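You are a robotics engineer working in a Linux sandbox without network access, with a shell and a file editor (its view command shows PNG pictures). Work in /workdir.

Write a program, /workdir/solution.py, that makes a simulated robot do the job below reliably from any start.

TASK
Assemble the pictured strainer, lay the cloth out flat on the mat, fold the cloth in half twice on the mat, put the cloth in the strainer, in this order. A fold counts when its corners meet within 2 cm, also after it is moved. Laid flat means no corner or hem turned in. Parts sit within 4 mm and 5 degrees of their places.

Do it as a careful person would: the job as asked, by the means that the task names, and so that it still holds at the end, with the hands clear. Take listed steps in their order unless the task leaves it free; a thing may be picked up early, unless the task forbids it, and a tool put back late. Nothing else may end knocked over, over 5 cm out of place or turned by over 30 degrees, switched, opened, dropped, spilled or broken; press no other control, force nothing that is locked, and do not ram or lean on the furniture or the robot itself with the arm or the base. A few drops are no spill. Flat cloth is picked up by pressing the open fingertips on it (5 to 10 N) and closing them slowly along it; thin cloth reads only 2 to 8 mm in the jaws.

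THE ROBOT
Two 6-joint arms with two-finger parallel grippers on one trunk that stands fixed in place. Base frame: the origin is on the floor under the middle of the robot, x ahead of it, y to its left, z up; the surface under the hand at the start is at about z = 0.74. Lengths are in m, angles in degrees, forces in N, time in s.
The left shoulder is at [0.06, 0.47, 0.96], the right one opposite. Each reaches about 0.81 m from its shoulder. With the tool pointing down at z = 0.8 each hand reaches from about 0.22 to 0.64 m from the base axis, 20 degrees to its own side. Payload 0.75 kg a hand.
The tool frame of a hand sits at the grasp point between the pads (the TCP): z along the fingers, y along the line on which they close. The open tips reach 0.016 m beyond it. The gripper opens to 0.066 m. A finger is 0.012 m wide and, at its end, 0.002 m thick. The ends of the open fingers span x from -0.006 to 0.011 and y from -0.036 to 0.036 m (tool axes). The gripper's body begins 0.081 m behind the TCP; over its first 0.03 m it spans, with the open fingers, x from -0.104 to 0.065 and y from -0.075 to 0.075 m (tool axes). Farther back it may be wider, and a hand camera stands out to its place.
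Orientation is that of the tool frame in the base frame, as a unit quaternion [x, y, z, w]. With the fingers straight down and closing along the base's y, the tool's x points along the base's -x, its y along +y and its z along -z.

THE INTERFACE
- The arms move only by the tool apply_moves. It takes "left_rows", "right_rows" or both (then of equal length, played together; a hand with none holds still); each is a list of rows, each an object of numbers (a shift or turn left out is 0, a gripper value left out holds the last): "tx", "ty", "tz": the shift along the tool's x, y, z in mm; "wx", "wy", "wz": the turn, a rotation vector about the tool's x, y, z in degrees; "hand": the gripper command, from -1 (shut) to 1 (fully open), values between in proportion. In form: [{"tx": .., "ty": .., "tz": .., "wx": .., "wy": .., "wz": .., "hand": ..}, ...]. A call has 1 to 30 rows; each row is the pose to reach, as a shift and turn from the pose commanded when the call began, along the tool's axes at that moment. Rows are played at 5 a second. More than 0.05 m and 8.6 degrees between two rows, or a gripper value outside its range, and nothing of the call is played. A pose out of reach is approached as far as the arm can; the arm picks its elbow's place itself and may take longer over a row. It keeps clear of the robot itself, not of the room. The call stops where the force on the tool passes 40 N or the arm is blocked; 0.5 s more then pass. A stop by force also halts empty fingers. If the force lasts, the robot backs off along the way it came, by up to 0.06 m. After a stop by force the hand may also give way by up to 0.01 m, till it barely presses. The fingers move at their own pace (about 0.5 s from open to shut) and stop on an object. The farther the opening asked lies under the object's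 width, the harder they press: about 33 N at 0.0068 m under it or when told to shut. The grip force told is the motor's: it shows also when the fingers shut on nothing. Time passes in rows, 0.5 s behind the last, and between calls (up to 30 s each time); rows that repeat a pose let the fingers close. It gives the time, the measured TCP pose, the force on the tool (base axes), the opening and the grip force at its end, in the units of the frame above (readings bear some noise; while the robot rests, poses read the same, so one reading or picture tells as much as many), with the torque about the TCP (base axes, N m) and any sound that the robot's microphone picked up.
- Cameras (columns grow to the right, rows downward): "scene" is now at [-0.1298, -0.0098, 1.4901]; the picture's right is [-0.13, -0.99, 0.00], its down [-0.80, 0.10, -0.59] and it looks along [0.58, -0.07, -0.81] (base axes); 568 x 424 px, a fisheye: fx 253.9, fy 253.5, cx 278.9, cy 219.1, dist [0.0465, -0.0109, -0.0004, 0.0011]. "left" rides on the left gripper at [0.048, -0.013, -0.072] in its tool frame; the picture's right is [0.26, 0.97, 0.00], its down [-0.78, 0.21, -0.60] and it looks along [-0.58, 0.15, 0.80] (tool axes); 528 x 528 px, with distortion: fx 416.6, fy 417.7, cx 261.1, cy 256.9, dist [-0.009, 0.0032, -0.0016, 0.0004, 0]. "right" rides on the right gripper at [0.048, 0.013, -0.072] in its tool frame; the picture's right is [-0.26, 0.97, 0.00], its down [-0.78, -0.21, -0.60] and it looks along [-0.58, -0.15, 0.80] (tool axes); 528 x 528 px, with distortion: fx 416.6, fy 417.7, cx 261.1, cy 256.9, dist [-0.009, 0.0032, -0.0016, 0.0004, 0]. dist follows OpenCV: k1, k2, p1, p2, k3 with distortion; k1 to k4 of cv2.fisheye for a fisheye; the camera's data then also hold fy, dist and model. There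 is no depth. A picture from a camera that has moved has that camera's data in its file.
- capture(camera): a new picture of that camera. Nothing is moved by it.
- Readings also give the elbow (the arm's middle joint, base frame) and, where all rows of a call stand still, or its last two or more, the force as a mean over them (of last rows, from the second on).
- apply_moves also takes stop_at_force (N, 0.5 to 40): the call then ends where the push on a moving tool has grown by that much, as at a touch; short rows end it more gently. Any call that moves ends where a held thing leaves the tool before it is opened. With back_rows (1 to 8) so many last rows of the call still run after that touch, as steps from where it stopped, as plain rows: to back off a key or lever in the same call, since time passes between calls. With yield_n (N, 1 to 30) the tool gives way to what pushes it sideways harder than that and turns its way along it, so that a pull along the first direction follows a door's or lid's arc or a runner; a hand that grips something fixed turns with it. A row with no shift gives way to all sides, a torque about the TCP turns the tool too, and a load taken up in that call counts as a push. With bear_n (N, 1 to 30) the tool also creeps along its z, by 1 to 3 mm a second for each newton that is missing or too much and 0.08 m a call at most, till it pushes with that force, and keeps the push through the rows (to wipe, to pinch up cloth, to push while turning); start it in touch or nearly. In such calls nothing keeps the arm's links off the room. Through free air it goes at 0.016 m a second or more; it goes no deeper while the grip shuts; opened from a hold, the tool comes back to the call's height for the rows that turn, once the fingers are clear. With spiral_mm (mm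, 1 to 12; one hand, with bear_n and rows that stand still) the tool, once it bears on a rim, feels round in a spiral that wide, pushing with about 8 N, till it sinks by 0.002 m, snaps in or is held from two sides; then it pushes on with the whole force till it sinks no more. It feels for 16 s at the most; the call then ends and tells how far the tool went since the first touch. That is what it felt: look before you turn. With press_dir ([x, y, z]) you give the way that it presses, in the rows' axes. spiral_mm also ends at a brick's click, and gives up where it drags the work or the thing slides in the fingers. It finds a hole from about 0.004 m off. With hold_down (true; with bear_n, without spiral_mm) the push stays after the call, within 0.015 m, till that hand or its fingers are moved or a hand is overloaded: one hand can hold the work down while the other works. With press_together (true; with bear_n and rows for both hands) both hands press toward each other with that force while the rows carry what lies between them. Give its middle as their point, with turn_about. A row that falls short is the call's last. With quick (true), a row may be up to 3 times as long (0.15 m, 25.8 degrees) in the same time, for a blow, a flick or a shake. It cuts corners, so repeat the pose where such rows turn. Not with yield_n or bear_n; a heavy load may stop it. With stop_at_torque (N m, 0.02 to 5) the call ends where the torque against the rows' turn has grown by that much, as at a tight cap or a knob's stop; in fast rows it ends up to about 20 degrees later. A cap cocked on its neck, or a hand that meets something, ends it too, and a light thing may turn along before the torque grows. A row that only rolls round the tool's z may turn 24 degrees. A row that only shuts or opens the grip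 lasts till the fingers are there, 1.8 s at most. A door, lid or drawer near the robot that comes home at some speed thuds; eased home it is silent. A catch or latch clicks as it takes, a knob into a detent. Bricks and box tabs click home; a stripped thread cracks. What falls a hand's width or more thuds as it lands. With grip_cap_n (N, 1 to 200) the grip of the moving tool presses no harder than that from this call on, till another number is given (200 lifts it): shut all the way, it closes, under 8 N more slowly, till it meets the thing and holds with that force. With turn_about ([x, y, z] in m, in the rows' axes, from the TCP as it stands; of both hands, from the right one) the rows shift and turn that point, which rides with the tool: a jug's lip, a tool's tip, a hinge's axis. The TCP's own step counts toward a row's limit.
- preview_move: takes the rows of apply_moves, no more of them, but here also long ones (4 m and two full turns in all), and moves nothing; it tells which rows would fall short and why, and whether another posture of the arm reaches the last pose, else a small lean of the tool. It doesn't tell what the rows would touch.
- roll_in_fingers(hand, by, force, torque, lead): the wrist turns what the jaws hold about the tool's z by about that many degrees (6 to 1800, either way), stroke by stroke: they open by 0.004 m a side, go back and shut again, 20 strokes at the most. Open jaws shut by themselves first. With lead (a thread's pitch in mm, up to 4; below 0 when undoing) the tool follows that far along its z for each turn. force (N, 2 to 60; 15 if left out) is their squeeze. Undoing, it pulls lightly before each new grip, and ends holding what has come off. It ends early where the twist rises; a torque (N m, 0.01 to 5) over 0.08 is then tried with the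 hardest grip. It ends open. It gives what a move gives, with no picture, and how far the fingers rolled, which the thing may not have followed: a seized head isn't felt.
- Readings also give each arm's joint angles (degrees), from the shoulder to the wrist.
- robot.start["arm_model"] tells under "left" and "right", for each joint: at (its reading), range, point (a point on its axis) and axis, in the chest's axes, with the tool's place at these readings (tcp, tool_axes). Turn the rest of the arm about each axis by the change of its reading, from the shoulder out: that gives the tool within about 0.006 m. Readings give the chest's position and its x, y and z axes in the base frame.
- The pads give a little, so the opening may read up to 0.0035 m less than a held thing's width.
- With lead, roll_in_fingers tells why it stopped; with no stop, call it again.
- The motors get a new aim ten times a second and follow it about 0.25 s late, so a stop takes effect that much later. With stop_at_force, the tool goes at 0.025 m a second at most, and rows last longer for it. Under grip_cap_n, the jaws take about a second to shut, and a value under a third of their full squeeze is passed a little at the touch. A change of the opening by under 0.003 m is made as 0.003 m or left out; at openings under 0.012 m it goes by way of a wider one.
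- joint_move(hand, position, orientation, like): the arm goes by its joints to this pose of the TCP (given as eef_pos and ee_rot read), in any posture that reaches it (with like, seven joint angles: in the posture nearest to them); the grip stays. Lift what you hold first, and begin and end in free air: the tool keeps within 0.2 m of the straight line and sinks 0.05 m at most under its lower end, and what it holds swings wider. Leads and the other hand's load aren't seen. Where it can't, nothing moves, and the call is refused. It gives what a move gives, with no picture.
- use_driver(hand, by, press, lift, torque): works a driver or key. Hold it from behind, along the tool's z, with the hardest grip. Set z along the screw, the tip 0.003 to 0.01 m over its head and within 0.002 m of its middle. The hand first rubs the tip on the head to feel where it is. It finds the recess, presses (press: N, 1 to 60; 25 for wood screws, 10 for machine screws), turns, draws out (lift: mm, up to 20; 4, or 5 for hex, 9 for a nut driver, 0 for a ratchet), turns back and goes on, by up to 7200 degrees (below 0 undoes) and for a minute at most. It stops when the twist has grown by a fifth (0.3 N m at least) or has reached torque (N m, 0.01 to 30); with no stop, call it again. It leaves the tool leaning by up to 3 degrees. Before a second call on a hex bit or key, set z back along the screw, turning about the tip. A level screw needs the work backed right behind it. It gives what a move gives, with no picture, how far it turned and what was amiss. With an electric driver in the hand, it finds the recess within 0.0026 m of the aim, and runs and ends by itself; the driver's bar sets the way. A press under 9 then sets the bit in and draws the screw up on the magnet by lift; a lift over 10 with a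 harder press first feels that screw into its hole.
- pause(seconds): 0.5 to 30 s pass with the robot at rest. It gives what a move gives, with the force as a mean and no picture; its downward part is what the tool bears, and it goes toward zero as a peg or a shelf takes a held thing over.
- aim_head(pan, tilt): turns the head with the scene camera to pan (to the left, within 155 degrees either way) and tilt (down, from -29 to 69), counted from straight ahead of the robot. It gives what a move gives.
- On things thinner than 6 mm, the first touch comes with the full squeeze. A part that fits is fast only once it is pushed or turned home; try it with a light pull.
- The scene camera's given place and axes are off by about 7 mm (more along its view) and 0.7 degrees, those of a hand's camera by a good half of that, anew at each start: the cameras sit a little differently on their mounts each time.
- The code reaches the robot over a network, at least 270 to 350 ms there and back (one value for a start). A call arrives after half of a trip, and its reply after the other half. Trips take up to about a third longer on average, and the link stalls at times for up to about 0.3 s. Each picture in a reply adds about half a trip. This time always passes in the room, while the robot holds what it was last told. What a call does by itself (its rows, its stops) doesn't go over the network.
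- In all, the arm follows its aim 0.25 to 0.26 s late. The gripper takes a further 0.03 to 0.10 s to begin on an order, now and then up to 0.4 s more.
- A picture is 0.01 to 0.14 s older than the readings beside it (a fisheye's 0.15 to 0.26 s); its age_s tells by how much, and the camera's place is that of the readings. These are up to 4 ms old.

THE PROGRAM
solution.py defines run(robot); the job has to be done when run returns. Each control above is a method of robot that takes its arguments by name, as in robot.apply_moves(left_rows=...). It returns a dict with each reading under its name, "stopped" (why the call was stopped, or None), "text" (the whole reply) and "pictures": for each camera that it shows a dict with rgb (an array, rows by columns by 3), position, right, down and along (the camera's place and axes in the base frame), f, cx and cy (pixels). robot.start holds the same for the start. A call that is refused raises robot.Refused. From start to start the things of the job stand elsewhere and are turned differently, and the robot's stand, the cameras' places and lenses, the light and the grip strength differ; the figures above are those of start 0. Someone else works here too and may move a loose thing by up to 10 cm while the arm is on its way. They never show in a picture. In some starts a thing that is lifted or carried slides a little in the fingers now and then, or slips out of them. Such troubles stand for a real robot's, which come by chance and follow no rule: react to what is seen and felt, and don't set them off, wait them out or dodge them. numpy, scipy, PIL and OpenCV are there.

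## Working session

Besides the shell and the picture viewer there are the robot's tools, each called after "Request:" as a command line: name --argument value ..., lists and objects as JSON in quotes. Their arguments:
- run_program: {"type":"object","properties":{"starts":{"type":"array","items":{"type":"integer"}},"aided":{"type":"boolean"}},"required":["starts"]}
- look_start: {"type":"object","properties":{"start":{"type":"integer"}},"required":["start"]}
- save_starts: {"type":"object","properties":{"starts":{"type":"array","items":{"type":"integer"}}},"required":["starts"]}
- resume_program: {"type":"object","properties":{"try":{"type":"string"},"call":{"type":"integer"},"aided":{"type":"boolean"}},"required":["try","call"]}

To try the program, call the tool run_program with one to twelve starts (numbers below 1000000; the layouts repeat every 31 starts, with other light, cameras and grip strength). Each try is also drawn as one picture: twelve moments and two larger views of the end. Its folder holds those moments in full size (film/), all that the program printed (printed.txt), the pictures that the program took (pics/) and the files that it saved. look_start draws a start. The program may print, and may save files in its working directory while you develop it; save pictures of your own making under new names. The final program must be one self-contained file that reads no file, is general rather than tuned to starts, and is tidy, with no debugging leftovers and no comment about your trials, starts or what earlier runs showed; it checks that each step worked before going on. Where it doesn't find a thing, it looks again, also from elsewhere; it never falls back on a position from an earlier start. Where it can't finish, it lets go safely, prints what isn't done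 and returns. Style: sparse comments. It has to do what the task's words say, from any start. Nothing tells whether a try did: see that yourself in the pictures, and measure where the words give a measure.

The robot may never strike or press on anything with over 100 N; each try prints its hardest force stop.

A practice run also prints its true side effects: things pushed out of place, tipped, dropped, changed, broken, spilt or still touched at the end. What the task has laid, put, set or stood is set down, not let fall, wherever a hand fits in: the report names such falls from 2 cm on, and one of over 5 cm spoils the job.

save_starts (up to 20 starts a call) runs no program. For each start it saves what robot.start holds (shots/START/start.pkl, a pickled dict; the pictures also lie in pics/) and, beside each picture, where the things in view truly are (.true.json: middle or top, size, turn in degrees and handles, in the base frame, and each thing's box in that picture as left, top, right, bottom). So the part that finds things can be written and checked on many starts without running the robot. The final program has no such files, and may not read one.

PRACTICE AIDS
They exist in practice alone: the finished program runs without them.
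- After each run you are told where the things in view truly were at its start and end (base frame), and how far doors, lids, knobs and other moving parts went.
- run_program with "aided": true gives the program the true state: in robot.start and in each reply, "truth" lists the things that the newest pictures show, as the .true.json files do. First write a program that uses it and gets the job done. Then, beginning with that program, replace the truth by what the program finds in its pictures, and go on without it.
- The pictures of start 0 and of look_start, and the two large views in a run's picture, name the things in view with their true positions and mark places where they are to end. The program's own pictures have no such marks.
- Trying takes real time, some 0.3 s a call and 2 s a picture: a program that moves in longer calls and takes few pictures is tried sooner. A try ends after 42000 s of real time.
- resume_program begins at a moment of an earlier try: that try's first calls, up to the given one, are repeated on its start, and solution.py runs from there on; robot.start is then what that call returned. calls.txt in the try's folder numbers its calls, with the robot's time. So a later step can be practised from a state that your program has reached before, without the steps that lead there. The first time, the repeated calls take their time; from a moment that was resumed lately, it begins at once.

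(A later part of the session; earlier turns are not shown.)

View /workdir/v/a.png

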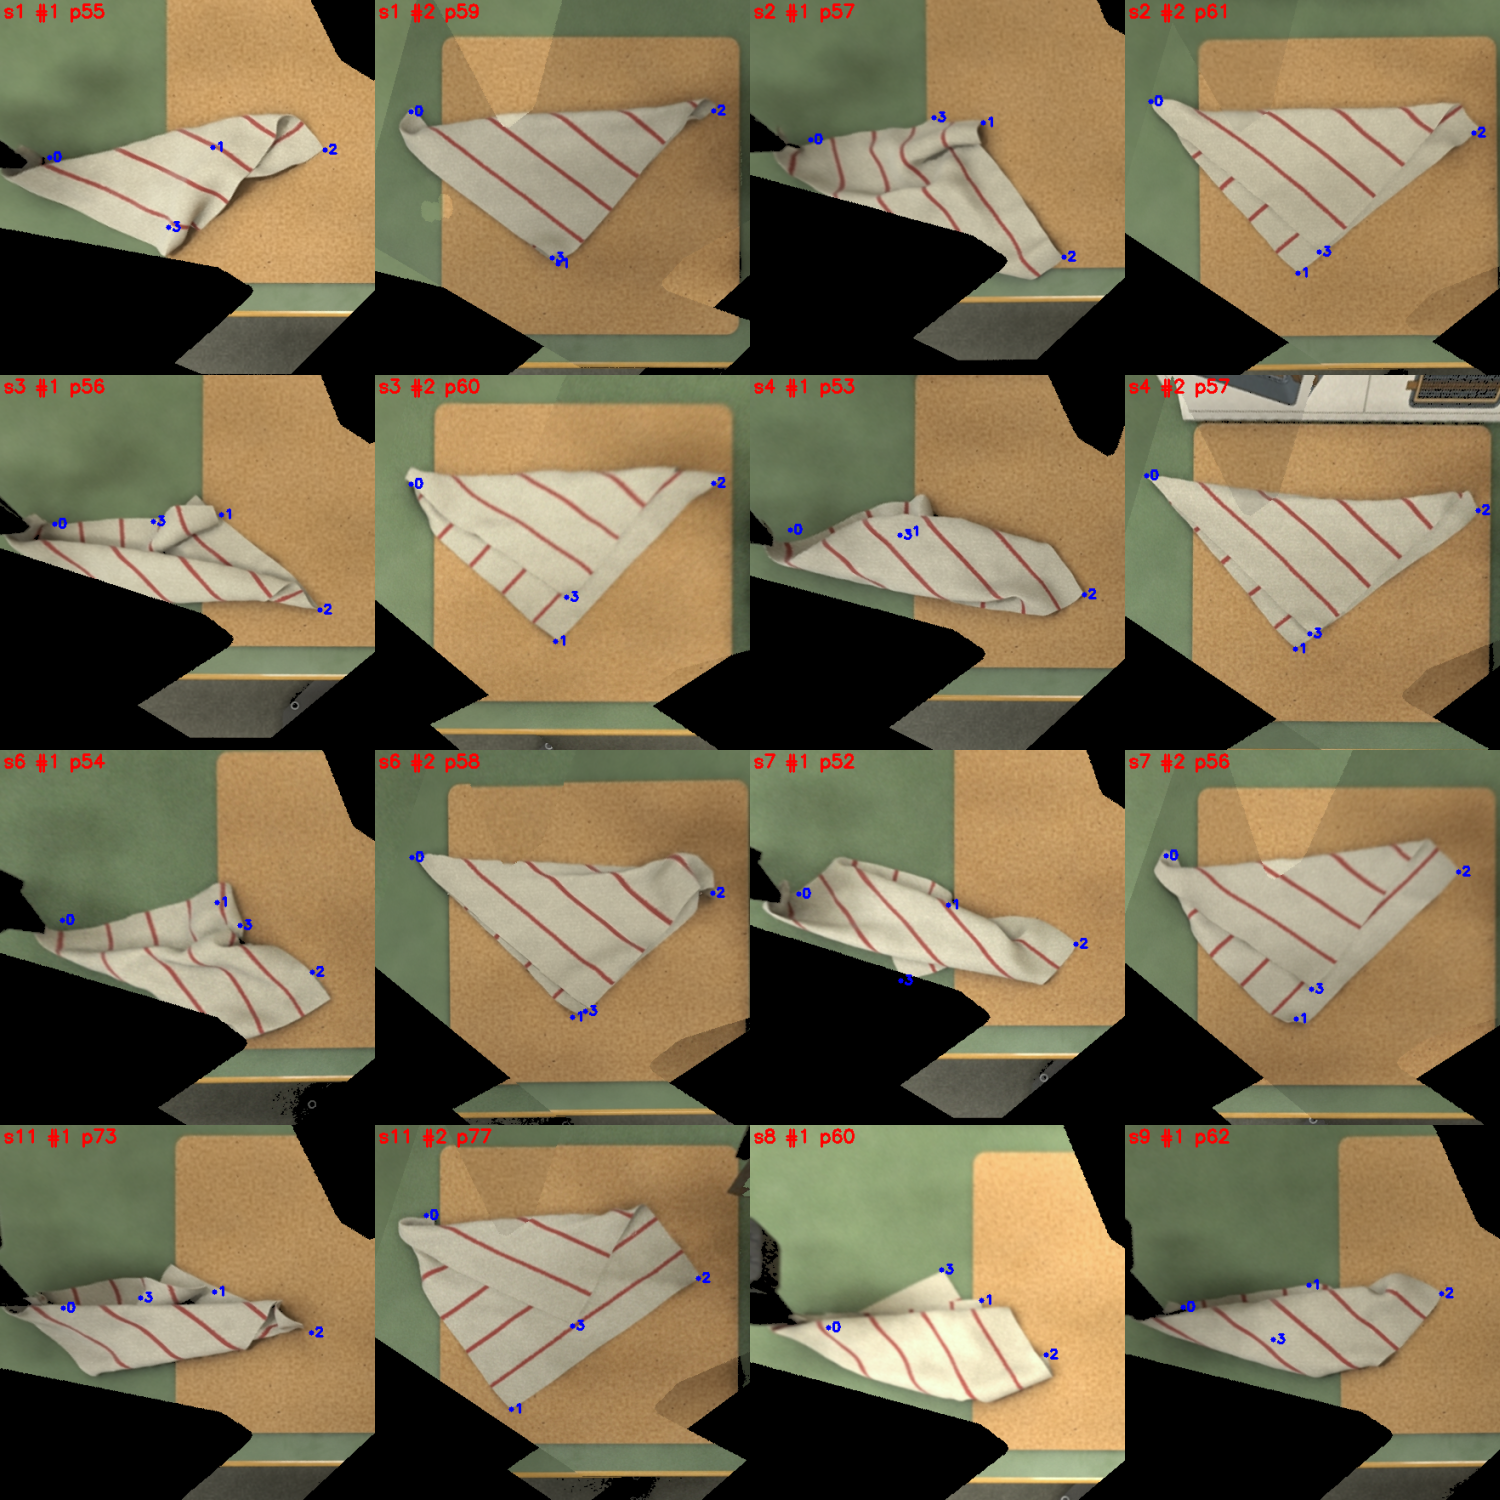

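```bash
cd /workdir && ls -la src exp && wc -l src/* exp/* && cat src/10_core.py
```

```text
exp:
total 28
drwxr-xr-x  2 agent agent 4096 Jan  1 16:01 .
drwxr-xr-x 11 agent agent 4096 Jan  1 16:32 ..
-rw-r--r--  1 agent agent 1330 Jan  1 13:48 e1.py
-rw-r--r--  1 agent agent  208 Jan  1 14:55 e2.py
-rw-r--r--  1 agent agent 9117 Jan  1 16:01 e3.py

src:
total 92
drwxr-xr-x  2 agent agent  4096 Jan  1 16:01 .
drwxr-xr-x 11 agent agent  4096 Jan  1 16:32 ..
-rw-r--r--  1 agent agent  7112 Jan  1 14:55 10_core.py
-rw-r--r--  1 agent agent 14989 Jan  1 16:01 20_arm.py
-rw-r--r--  1 agent agent 14267 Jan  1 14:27 30_fit.py
-rw-r--r--  1 agent agent  5490 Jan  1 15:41 40_parts.py
-rw-r--r--  1 agent agent 15113 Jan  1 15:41 50_assembly.py
-rw-r--r--  1 agent agent  1494 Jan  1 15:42 60_cloth_vision.py
-rw-r--r--  1 agent agent  4225 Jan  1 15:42 70_cloth.py
-rw-r--r--  1 agent agent  5341 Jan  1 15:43 85_dbg.py
  216 src/10_core.py
  309 src/20_arm.py
  275 src/30_fit.py
  110 src/40_parts.py
  313 src/50_assembly.py
   35 src/60_cloth_vision.py
   83 src/70_cloth.py
  135 src/85_dbg.py
   27 exp/e1.py
   10 exp/e2.py
  189 exp/e3.py
 1702 total
"""Assemble the strainer, lay the cloth flat, fold it twice and put it in the strainer."""
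import itertools

import cv2
import numpy as np
from scipy.ndimage import map_coordinates
from scipy.spatial.transform import Rotation

TABLE = 0.74
MAT_TOP = TABLE + 0.004
UP = np.array([0.0, 0.0, 1.0])


class Failed(Exception):
    """A step that could not be completed."""


# ---------------------------------------------------------------- geometry

def unit(v):
    v = np.asarray(v, float)
    return v / np.maximum(np.linalg.norm(v, axis=-1, keepdims=True), 1e-12)


def norm(v):
    return np.linalg.norm(v, axis=-1)


def turn(rotvec):
    return cv2.Rodrigues(np.asarray(rotvec, float))[0]


def rotvec(R):
    return Rotation.from_matrix(R).as_rotvec()


def spin(degrees):
    return turn(UP * np.radians(degrees))


def heading(v):
    return np.degrees(np.arctan2(v[1], v[0]))


def toward(degrees):
    return spin(degrees)[:, 0]


def wrap(degrees, period=360):
    return (degrees + period / 2) % period - period / 2


def at(p, z):
    return np.array([p[0], p[1], z], float)


def pose(p, R=np.eye(3)):
    T = np.eye(4)
    T[:3, :3], T[:3, 3] = R, p
    return T


def apply(T, points):
    return np.asarray(points, float) @ T[:3, :3].T + T[:3, 3]


def inverse(T):
    return pose(-T[:3, :3].T @ T[:3, 3], T[:3, :3].T)


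def shifted(T, v):
    return pose(T[:3, 3] + v, T[:3, :3])


def backed(T, distance):
    return shifted(T, -T[:3, 2] * distance)


def nudged(T, x):
    """T shifted by x[:3] and turned about its own origin by x[3:], in base axes."""
    return pose(T[:3, 3] + x[:3], turn(x[3:]) @ T[:3, :3])


def difference(A, B):
    """The nudge that takes B to A."""
    return np.r_[A[:3, 3] - B[:3, 3], rotvec(A[:3, :3] @ B[:3, :3].T)]


def orthonormal(M):
    U, _, V = np.linalg.svd(np.asarray(M, float))
    return U @ V


def tool_down(yaw, lean=0.0, lean_heading=None):
    """Fingers down, the hand camera looking along yaw; the tips then swung by lean toward lean_heading."""
    axis = np.cross(toward(yaw if lean_heading is None else lean_heading), UP)
    return turn(axis * np.radians(lean)) @ spin(yaw) @ np.diag([-1.0, 1.0, -1.0])


def least_squares(residuals, x, scale=1.0, steps=5):
    """Gauss-Newton with Cauchy weights; x is in units of its prior spread about zero."""
    x = np.array(x, float)
    for _ in range(steps):
        r = residuals(x)
        J = np.stack([(residuals(x + 1e-3 * e) - r) / 1e-3 for e in np.eye(len(x))], 1)
        w = 1 / (1 + (r / scale) ** 2)
        x -= np.linalg.solve(J.T @ (J * w[:, None]) + np.eye(len(x)), J.T @ (w * r) + x)
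    return x


def disc(radius):
    size = 2 * int(round(radius)) + 1
    return cv2.getStructuringElement(cv2.MORPH_ELLIPSE, (size, size))


def blur(image, sigma):
    return cv2.GaussianBlur(np.asarray(image, np.float32), (0, 0), sigma)


def largest(mask):
    count, labels, stats, _ = cv2.connectedComponentsWithStats(mask.astype(np.uint8))
    if count < 2:
        return np.zeros(mask.shape, bool)
    return labels == 1 + np.argmax(stats[1:, cv2.CC_STAT_AREA])


# ---------------------------------------------------------------- pictures

class View:
    """One picture with its lens, its pose T and colour features."""

    def __init__(self, picture, balance, hidden=None):
        self.raw = np.asarray(picture['rgb'])[..., :3]
        axes = np.array([picture['right'], picture['down'], picture['along']]).T
        self.given = self.T = pose(picture['position'], orthonormal(axes))
        self.f = np.array([picture['f'], picture.get('fy', picture['f'])])
        self.c = np.array([picture['cx'], picture['cy']])
        self.dist = np.array(picture['dist'], float)
        self.fisheye = picture['model'] == 'fisheye'
        self.hidden = np.zeros(self.raw.shape[:2], bool) if hidden is None else hidden
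        self.develop(balance)

    def develop(self, balance):
        self.rgb = self.raw.astype(np.float32) * np.float32(balance)
        logs = np.log(blur(self.rgb, 0.5 if self.fisheye else 0.8) + 4)
        self.red = logs[..., 0] - logs[..., 1]
        self.blue = logs[..., 2] - logs[..., 1]
        self.light = logs[..., 1]
        self.dark = self.raw.max(2) < 55

    @property
    def eye(self):
        return self.T[:3, 3]

    def project(self, points):
        X = (np.asarray(points, float) - self.eye) @ self.T[:3, :3]
        d = self.dist
        if self.fisheye:
            r = np.hypot(X[..., 0], X[..., 1]) + 1e-12
            t = np.arctan2(r, X[..., 2])
            gain = t * np.polyval([d[3], d[2], d[1], d[0], 1], t * t) / r
            return X[..., :2] * gain[..., None] * self.f + self.c
        z = np.maximum(X[..., 2], 1e-3)
        x, y = X[..., 0] / z, X[..., 1] / z
        r2 = np.minimum(x * x + y * y, 2)
        k = np.polyval([d[4], d[1], d[0], 1], r2)
        u = x * k + 2 * d[2] * x * y + d[3] * (r2 + 2 * x * x)
        v = y * k + 2 * d[3] * x * y + d[2] * (r2 + 2 * y * y)
        return np.stack([u, v], -1) * self.f + self.c

    def own_rays(self, pixels):
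        K = np.array([[self.f[0], 0, self.c[0]], [0, self.f[1], self.c[1]], [0, 0, 1]])
        undistort = cv2.fisheye.undistortPoints if self.fisheye else cv2.undistortPoints
        flat = undistort(np.asarray(pixels, float).reshape(-1, 1, 2), K, self.dist).reshape(-1, 2)
        return np.c_[flat, np.ones(len(flat))]

    def land(self, own_rays, z):
        rays = own_rays @ self.T[:3, :3].T
        return self.eye + rays * ((z - self.eye[2]) / rays[:, 2])[:, None]

    @staticmethod
    def sample(image, pixels, outside=0.0):
        return map_coordinates(np.asarray(image, np.float32), [pixels[..., 1], pixels[..., 0]], order=1, cval=outside)


class Plan:
    """A level grid onto which pictures are mapped; rows run along x, columns along y."""

    def __init__(self, centre, half_x, half_y, step):
        self.step = step
        self.origin = np.array([centre[0] - half_x, centre[1] - half_y])
        self.z = centre[2]
        self.shape = (int(round(2 * half_x / step)) + 1, int(round(2 * half_y / step)) + 1)
        self.points = self.place(np.stack(np.indices(self.shape), -1))

    def place(self, cells):
        xy = self.origin + np.asarray(cells) * self.step
        return np.concatenate([xy, np.full(xy.shape[:-1] + (1,), self.z)], -1)

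    def cell(self, points):
        return (np.asarray(points)[..., :2] - self.origin) / self.step

    def map(self, view, *images):
        """The images on the grid, and last where the view sees it."""
        uv = view.project(self.points).astype(np.float32)
        maps = [cv2.remap(np.asarray(i, np.float32), uv, None, cv2.INTER_LINEAR) for i in images + (~view.hidden,)]
        return maps[:-1] + [maps[-1] > 0.99]

    def read(self, image, points):
        return View.sample(image, self.cell(points)[..., ::-1])

    def box(self, mask):
        """Middle, side lengths and heading of the smallest rectangle round the mask."""
        centre, size, angle = cv2.minAreaRect(np.argwhere(mask).astype(np.float32))
        return self.place(centre), np.array(size) * self.step, angle
```

```bash
cd /workdir && cat src/20_arm.py
```

```text
# ---------------------------------------------------------------- arms

JOINTS = [0, 1, 3, 4, 5, 6]
FULL_OPEN = 0.066
TIP = 0.016
# The soft joints: spring rates, sag per N m of gravity torque and half the friction band.
STIFFNESS = np.array([43.0, 265.0, 227.0, 10.4, 37.0, 10.4])
SAG = np.radians([0.0, 0.19, 0.22, 1.6, 0.6, 0.0])
BAND = np.radians([0.22, 0.58, 0.35, 0.08, 0.05, 0.2])
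# Spread of the unknown errors: the arm's base pose, the joints' zeros and the camera's mount.
ERROR_SPREAD = np.r_[[0.005] * 3, [0.01] * 3, [0.015] * 3, [0.05] * 3, [0.003] * 3, [0.005] * 3]


class Arm:
    """Kinematics, calibration and command state of one arm. Joint angles are as the motors read them."""

    def __init__(self, name, start):
        model = start['arm_model'][name]
        chest = np.array(start['chest position'])
        self.name = name
        self.side = 1 if name == 'left' else -1
        self.home = np.radians(model['at'])[JOINTS]
        self.limits = np.radians(model['range'])[JOINTS]
        self.points = np.array(model['point'])[JOINTS] + chest
        self.axes = unit(np.array(model['axis'])[JOINTS])
        self.tcp = pose(np.array(model['tcp']) + chest, orthonormal(np.array(model['tool_axes']).T))
        self.shoulder = self.points[1]
        self.given_mount = inverse(self.tcp) @ View(start['pictures'][name], 1).given
        self.set_errors(np.zeros(18))
        self.q = self.goal = self.home.copy()
        self.aim = None
        self.lost = True
        self.way = np.zeros(6)
        self.bias = np.zeros(6)
        self.width = start[name + '_width']
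        self.balance = np.ones(3)
        self.fingers = None

    def set_errors(self, errors):
        self.base = nudged(pose(self.shoulder), errors[:6]) @ pose(-self.shoulder)
        self.zeros = errors[6:12]
        self.mount = nudged(self.given_mount, errors[12:])

    def chain(self, q):
        R, t = np.eye(3), np.zeros(3)
        points, axes = np.empty((6, 3)), np.empty((6, 3))
        for i in range(6):
            points[i], axes[i] = R @ self.points[i] + t, R @ self.axes[i]
            Q = turn(axes[i] * (q[i] - self.home[i]))
            R, t = Q @ R, Q @ (t - points[i]) + points[i]
        return pose(t, R) @ self.tcp, points, axes

    def jacobian(self, q):
        T, points, axes = self.chain(q)
        return T, np.r_[np.cross(axes, T[:3, 3] - points).T, axes.T]

    def solve(self, target, q):
        """Joint angles that put the nominal chain at the target, or None."""
        for _ in range(30):
            T, J = self.jacobian(q)
            error = difference(target, T)
            if np.abs(error).max() < 2e-5:
                return q
            step = np.linalg.solve(J.T @ J + 1e-6 * np.eye(6), J.T @ error)
            q = q + step * min(1, 0.6 / np.abs(step).max())
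        return None

    def tool(self, q=None):
        """Where the tool truly is."""
        return self.base @ self.chain((self.q if q is None else q) + self.zeros)[0]

    def reach(self, T, near=None, margin=3.0):
        """Joint angles for a true tool pose, with the elbow up and clear of limits and singularities, or None."""
        target = inverse(self.base) @ T
        wrist = apply(target, [0, 0, -norm(self.points[4] - self.tcp[:3, 3])]) - self.shoulder
        if norm(wrist) > norm(self.points[2] - self.shoulder) + norm(self.points[4] - self.points[2]):
            return None
        if near is None:
            q = np.radians([heading(wrist) * self.axes[0, 2], 20, 95, 0, 50, 0])
            seed, _, axes = self.chain(q)
            q[5] = difference(target, seed)[3:] @ axes[5]
        else:
            q = near + self.zeros
        q = self.solve(target, q)
        if q is None:
            return None
        q = wrap(q, 2 * np.pi) - self.zeros
        low = np.maximum(self.limits[:, 0], np.radians([-180, -180, 22, -110, 8, -180]))
        high = np.minimum(self.limits[:, 1], np.radians([180, 180, 165, 110, 180, 180]))
        return q if np.all((q > low + np.radians(margin)) & (q < high - np.radians(margin))) else None

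    def command(self, q, force):
        """The joint command that brings the arm to q against gravity and friction, and pushes with force."""
        T, points, axes = self.chain(q)
        masses = [((points[1] + points[2]) / 2, 0.8, 1), ((points[2] + points[4]) / 2, 0.7, 2),
                  (points[4] + 0.09 * T[:3, 2], 0.6, 5)]
        gravity = sum((np.cross(p - points, -9.8 * m * UP) * axes).sum(1) * (np.arange(6) <= last)
                      for p, m, last in masses)
        torque = np.cross(axes, T[:3, 3] - points) @ force
        return q - SAG * gravity + BAND * self.way + self.bias + torque / STIFFNESS

    def read(self, reply):
        q = np.radians(reply[self.name + '_joint angles'])[JOINTS]
        T, J = self.jacobian(q)
        error = np.array(reply[self.name + '_eef_pos']) - T[:3, 3]
        self.q = q + J[:3].T @ np.linalg.solve(J[:3] @ J[:3].T + 0.01 * np.eye(3), error)
        self.width = reply[self.name + '_width']
        self.grip_force = reply[self.name + '_grasp_force']

    def bearing(self, p):
        return heading(np.asarray(p)[:2] - self.shoulder[:2])

    def drawn_in(self, T, distance):
        return shifted(T, -toward(self.bearing(T[:3, 3])) * distance)

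    def leaned_out(self, R, p, degrees):
        return turn(np.cross(toward(self.bearing(p)), UP) * np.radians(degrees)) @ R

    def viewpoint(self, target, R, distance, pixel_row=-0.2):
        """The tool pose from which the hand camera sees the target, a little off the fingers' side of the picture."""
        ray = R @ self.mount[:3, :3] @ unit([0, pixel_row, 1])
        return pose(target - ray * distance - R @ self.mount[:3, 3], R)


class Rig:
    """The robot: both arms, in true poses, and the cameras."""

    def __init__(self, robot):
        self.robot = robot
        self.left, self.right = self.arms = Arm('left', robot.start), Arm('right', robot.start)
        self.scene_error = np.zeros(6)
        self.scene_balance = np.ones(3)
        self.stopped = None

    def other(self, arm):
        return self.right if arm is self.left else self.left

    def take(self, reply):
        for arm in self.arms:
            arm.read(reply)
        self.stopped = reply['stopped']

    def look(self, arm=None):
        """A picture of the arm's hand camera, or of the scene camera."""
        name = arm.name if arm else 'scene'
        picture = self.robot.capture(camera=name)['pictures'][name]
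        if arm is None:
            view = View(picture, self.scene_balance)
            view.T = nudged(view.given, self.scene_error)
        else:
            view = View(picture, arm.balance, arm.fingers)
            q = arm.solve(view.given @ inverse(arm.given_mount), arm.q)
            view.q = arm.q = arm.q if q is None else q
            view.T = arm.tool() @ arm.mount
        view.arm = arm
        dbg_view(view)  # DBG
        return view

    def rise(self, arm, height, width=None):
        """Straight up, drawing in toward the shoulder if the arm would not reach."""
        T = arm.tool(arm.goal)
        for inward in np.arange(0, 0.2, 0.01):
            goal = arm.drawn_in(shifted(T, UP * height), inward)
            if arm.reach(goal, arm.goal) is not None:
                return self.move(arm, goal, step=0.025, width=width)

    def look_at(self, arm, target, yaw, lean, distance, pixel_row=-0.1):
        """A picture of the target from the reachable pose nearest to the wanted one."""
        for extra in (0, 4, 8, 12, 16, 20, 24, 28, 32, 36, 40, 45, 50, -8, -16, -24):
            R = arm.leaned_out(tool_down(yaw, lean), target, extra)
            T = arm.viewpoint(target, R, distance + 0.002 * max(extra, 0), pixel_row)
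            if T[2, 3] > 0.87 and arm.reach(T, margin=4) is not None:
                self.travel({arm: T}, FULL_OPEN)
                return [self.look(arm)]
        return []

    def rest(self, seconds):
        self.take(self.robot.pause(seconds=seconds))

    def sync(self, arm, q):
        """Go to q by a joint move, after which the commanded pose is known."""
        arm.way, arm.bias = np.sign(q - arm.q), np.zeros(6)
        aim = arm.command(q, np.zeros(3))
        T = arm.chain(aim)[0]
        self.take(self.robot.joint_move(hand=arm.name, position=T[:3, 3].tolist(),
                                        orientation=Rotation.from_matrix(T[:3, :3]).as_quat().tolist(),
                                        like=np.insert(np.degrees(aim), 2, 0.0).tolist()))
        arm.goal, arm.aim, arm.lost = q, aim, False

    def play(self, paths, widths=None, forces=None, **options):
        """Follow joint paths of equal length. Widths and forces may be given per arm, as one value or one per row."""
        count = len(next(iter(paths.values())))
        aims, grips = {}, {}
        for arm, path in paths.items():
            push = np.broadcast_to((forces or {}).get(arm, np.zeros(3)), (count, 3))
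            aims[arm] = [arm.aim]
            for before, q, force in zip([arm.goal] + list(path), path, push):
                arm.way = np.where(np.abs(q - before) > np.radians(0.03), np.sign(q - before), arm.way)
                aims[arm].append(arm.command(q, force))
            if (widths or {}).get(arm) is not None:
                grips[arm] = np.broadcast_to(widths[arm], count)
            arm.goal = path[-1]
        rows = []
        for i in range(count):
            steps = [difference(arm.chain(a[i + 1])[0], arm.chain(a[i])[0]) for arm, a in aims.items()]
            parts = int(max(max(norm(s[:3]) / 0.048, np.degrees(norm(s[3:])) / 8.3) for s in steps)) + 1
            rows += [(i, {arm: a[i] + (a[i + 1] - a[i]) * k / parts for arm, a in aims.items()})
                     for k in range(1, parts + 1)]
        for first in range(0, len(rows), 30):
            batch = rows[first:first + 30]
            call = {arm.name + '_rows': [self.row(arm, row[arm], grips[arm][i] if arm in grips else None)
                                         for i, row in batch] for arm in paths}
            self.take(self.robot.apply_moves(**call, **options))
            for arm in paths:
                arm.aim = batch[-1][1][arm]
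            dbg_play(self, paths, forces, first + 30 >= len(rows))  # DBG
            if self.stopped:
                for arm in paths:
                    arm.goal, arm.lost, arm.bias = arm.q, True, np.zeros(6)
                    arm.aim = arm.command(arm.q, np.zeros(3))
                return False
        return True

    @staticmethod
    def row(arm, aim, width):
        step = inverse(arm.chain(arm.aim)[0]) @ arm.chain(aim)[0]
        values = np.r_[step[:3, 3] * 1000, np.degrees(rotvec(step[:3, :3]))]
        row = dict(zip(('tx', 'ty', 'tz', 'wx', 'wy', 'wz'), values.tolist()))
        if width is not None:
            row['hand'] = float(np.clip(2 * width / FULL_OPEN - 1, -1, 1))
        return row

    @staticmethod
    def lines(routes, step):
        """Joint paths along straight lines through each arm's poses, all arms passing them together."""
        paths = {arm: [arm.goal] for arm in routes}
        for leg in zip(*routes.values()):
            starts = [arm.tool(paths[arm][-1]) for arm in routes]
            moves = [difference(T, S) for T, S in zip(leg, starts)]
            count = int(max(max(norm(m[:3]) / step, np.degrees(norm(m[3:])) / 7) for m in moves)) + 1
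            for arm, S, m in zip(routes, starts, moves):
                for k in range(1, count + 1):
                    T = nudged(S, m * k / count)
                    ways = (arm.reach(arm.drawn_in(T, inward), paths[arm][-1], margin=0) for inward in np.arange(0, 0.08, 0.003))
                    q = next((q for q in ways if q is not None), None)
                    if q is None or np.abs(q - paths[arm][-1]).max() > 1:
                        raise Failed(f'the {arm.name} arm does not reach its way')
                    paths[arm].append(q)
        return {arm: path[1:] for arm, path in paths.items()}

    def follow(self, routes, step=0.035, **options):
        for arm, route in routes.items():
            arm.bias = arm.bias * np.exp(-norm(route[-1][:3, 3] - arm.tool(arm.goal)[:3, 3]) / 0.1)
        return self.play(self.lines(routes, step), **options)

    def move(self, arm, *poses, step=0.035, width=None, force=np.zeros(3), **options):
        return self.follow({arm: poses}, step, widths={arm: width}, forces={arm: force}, **options)

    def travel(self, goals, width=None):
        """Free moves by the joints, for hands that are above the things on the table."""
        paths = {}
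        for arm, T in goals.items():
            q = arm.reach(T, margin=0)
            if q is None:
                raise Failed(f'the {arm.name} arm does not reach its goal')
            if arm.aim is None:
                self.sync(arm, q)
            elif arm.lost:
                self.sync(arm, arm.q)
            paths[arm], arm.bias = q, np.zeros(6)
        count = 1
        for arm, q in paths.items():
            marks = [arm.tool(arm.goal + (q - arm.goal) * t) for t in np.linspace(0, 1, 9)]
            moves = np.array([difference(b, a) for a, b in zip(marks, marks[1:])])
            count = max(count, int(8 * max(norm(moves[:, :3]).max() / 0.044, np.degrees(norm(moves[:, 3:]).max()) / 7.8)) + 1)
        return self.play({arm: np.linspace(arm.goal, q, count + 1)[1:] for arm, q in paths.items()},
                         widths={arm: width for arm in paths})

    def settle(self, arms, tolerance=0.001, turn_tolerance=0.5, tries=4):
        """Correct what sag and friction have left between the arms and their goals."""
        for _ in range(tries):
            off = [arm for arm in arms if not self.arrived(arm, tolerance, turn_tolerance)]
            if not off:
                return True
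            for arm in off:
                error = arm.goal - arm.q
                error[np.abs(error) < np.radians([0.05, 0.05, 0.05, 0.12, 0.08, 0.25])] = 0
                arm.way = np.where(error * arm.way > 0, arm.way, np.where(error == 0, arm.way, np.sign(error) * 0.9))
                arm.bias = arm.bias + 0.7 * np.clip(error, -0.04, 0.04)
            self.play({arm: [arm.goal] for arm in off})
        return all(self.arrived(arm, tolerance, turn_tolerance) for arm in arms)

    @staticmethod
    def arrived(arm, tolerance, turn_tolerance):
        error = difference(arm.tool(arm.goal), arm.tool())
        return norm(error[:3]) < tolerance and np.degrees(norm(error[3:])) < turn_tolerance

    def grip(self, arms, width, force=np.zeros(3), **options):
        return self.play({arm: [arm.goal] for arm in arms}, {arm: width for arm in arms},
                         {arm: force for arm in arms}, **options)

    @staticmethod
    def parked(arm):
        return pose([0.34, 0.56 * arm.side, 0.98], tool_down(0))

    def park(self, *arms):
        self.travel({arm: self.parked(arm) for arm in arms or self.arms}, FULL_OPEN)
```

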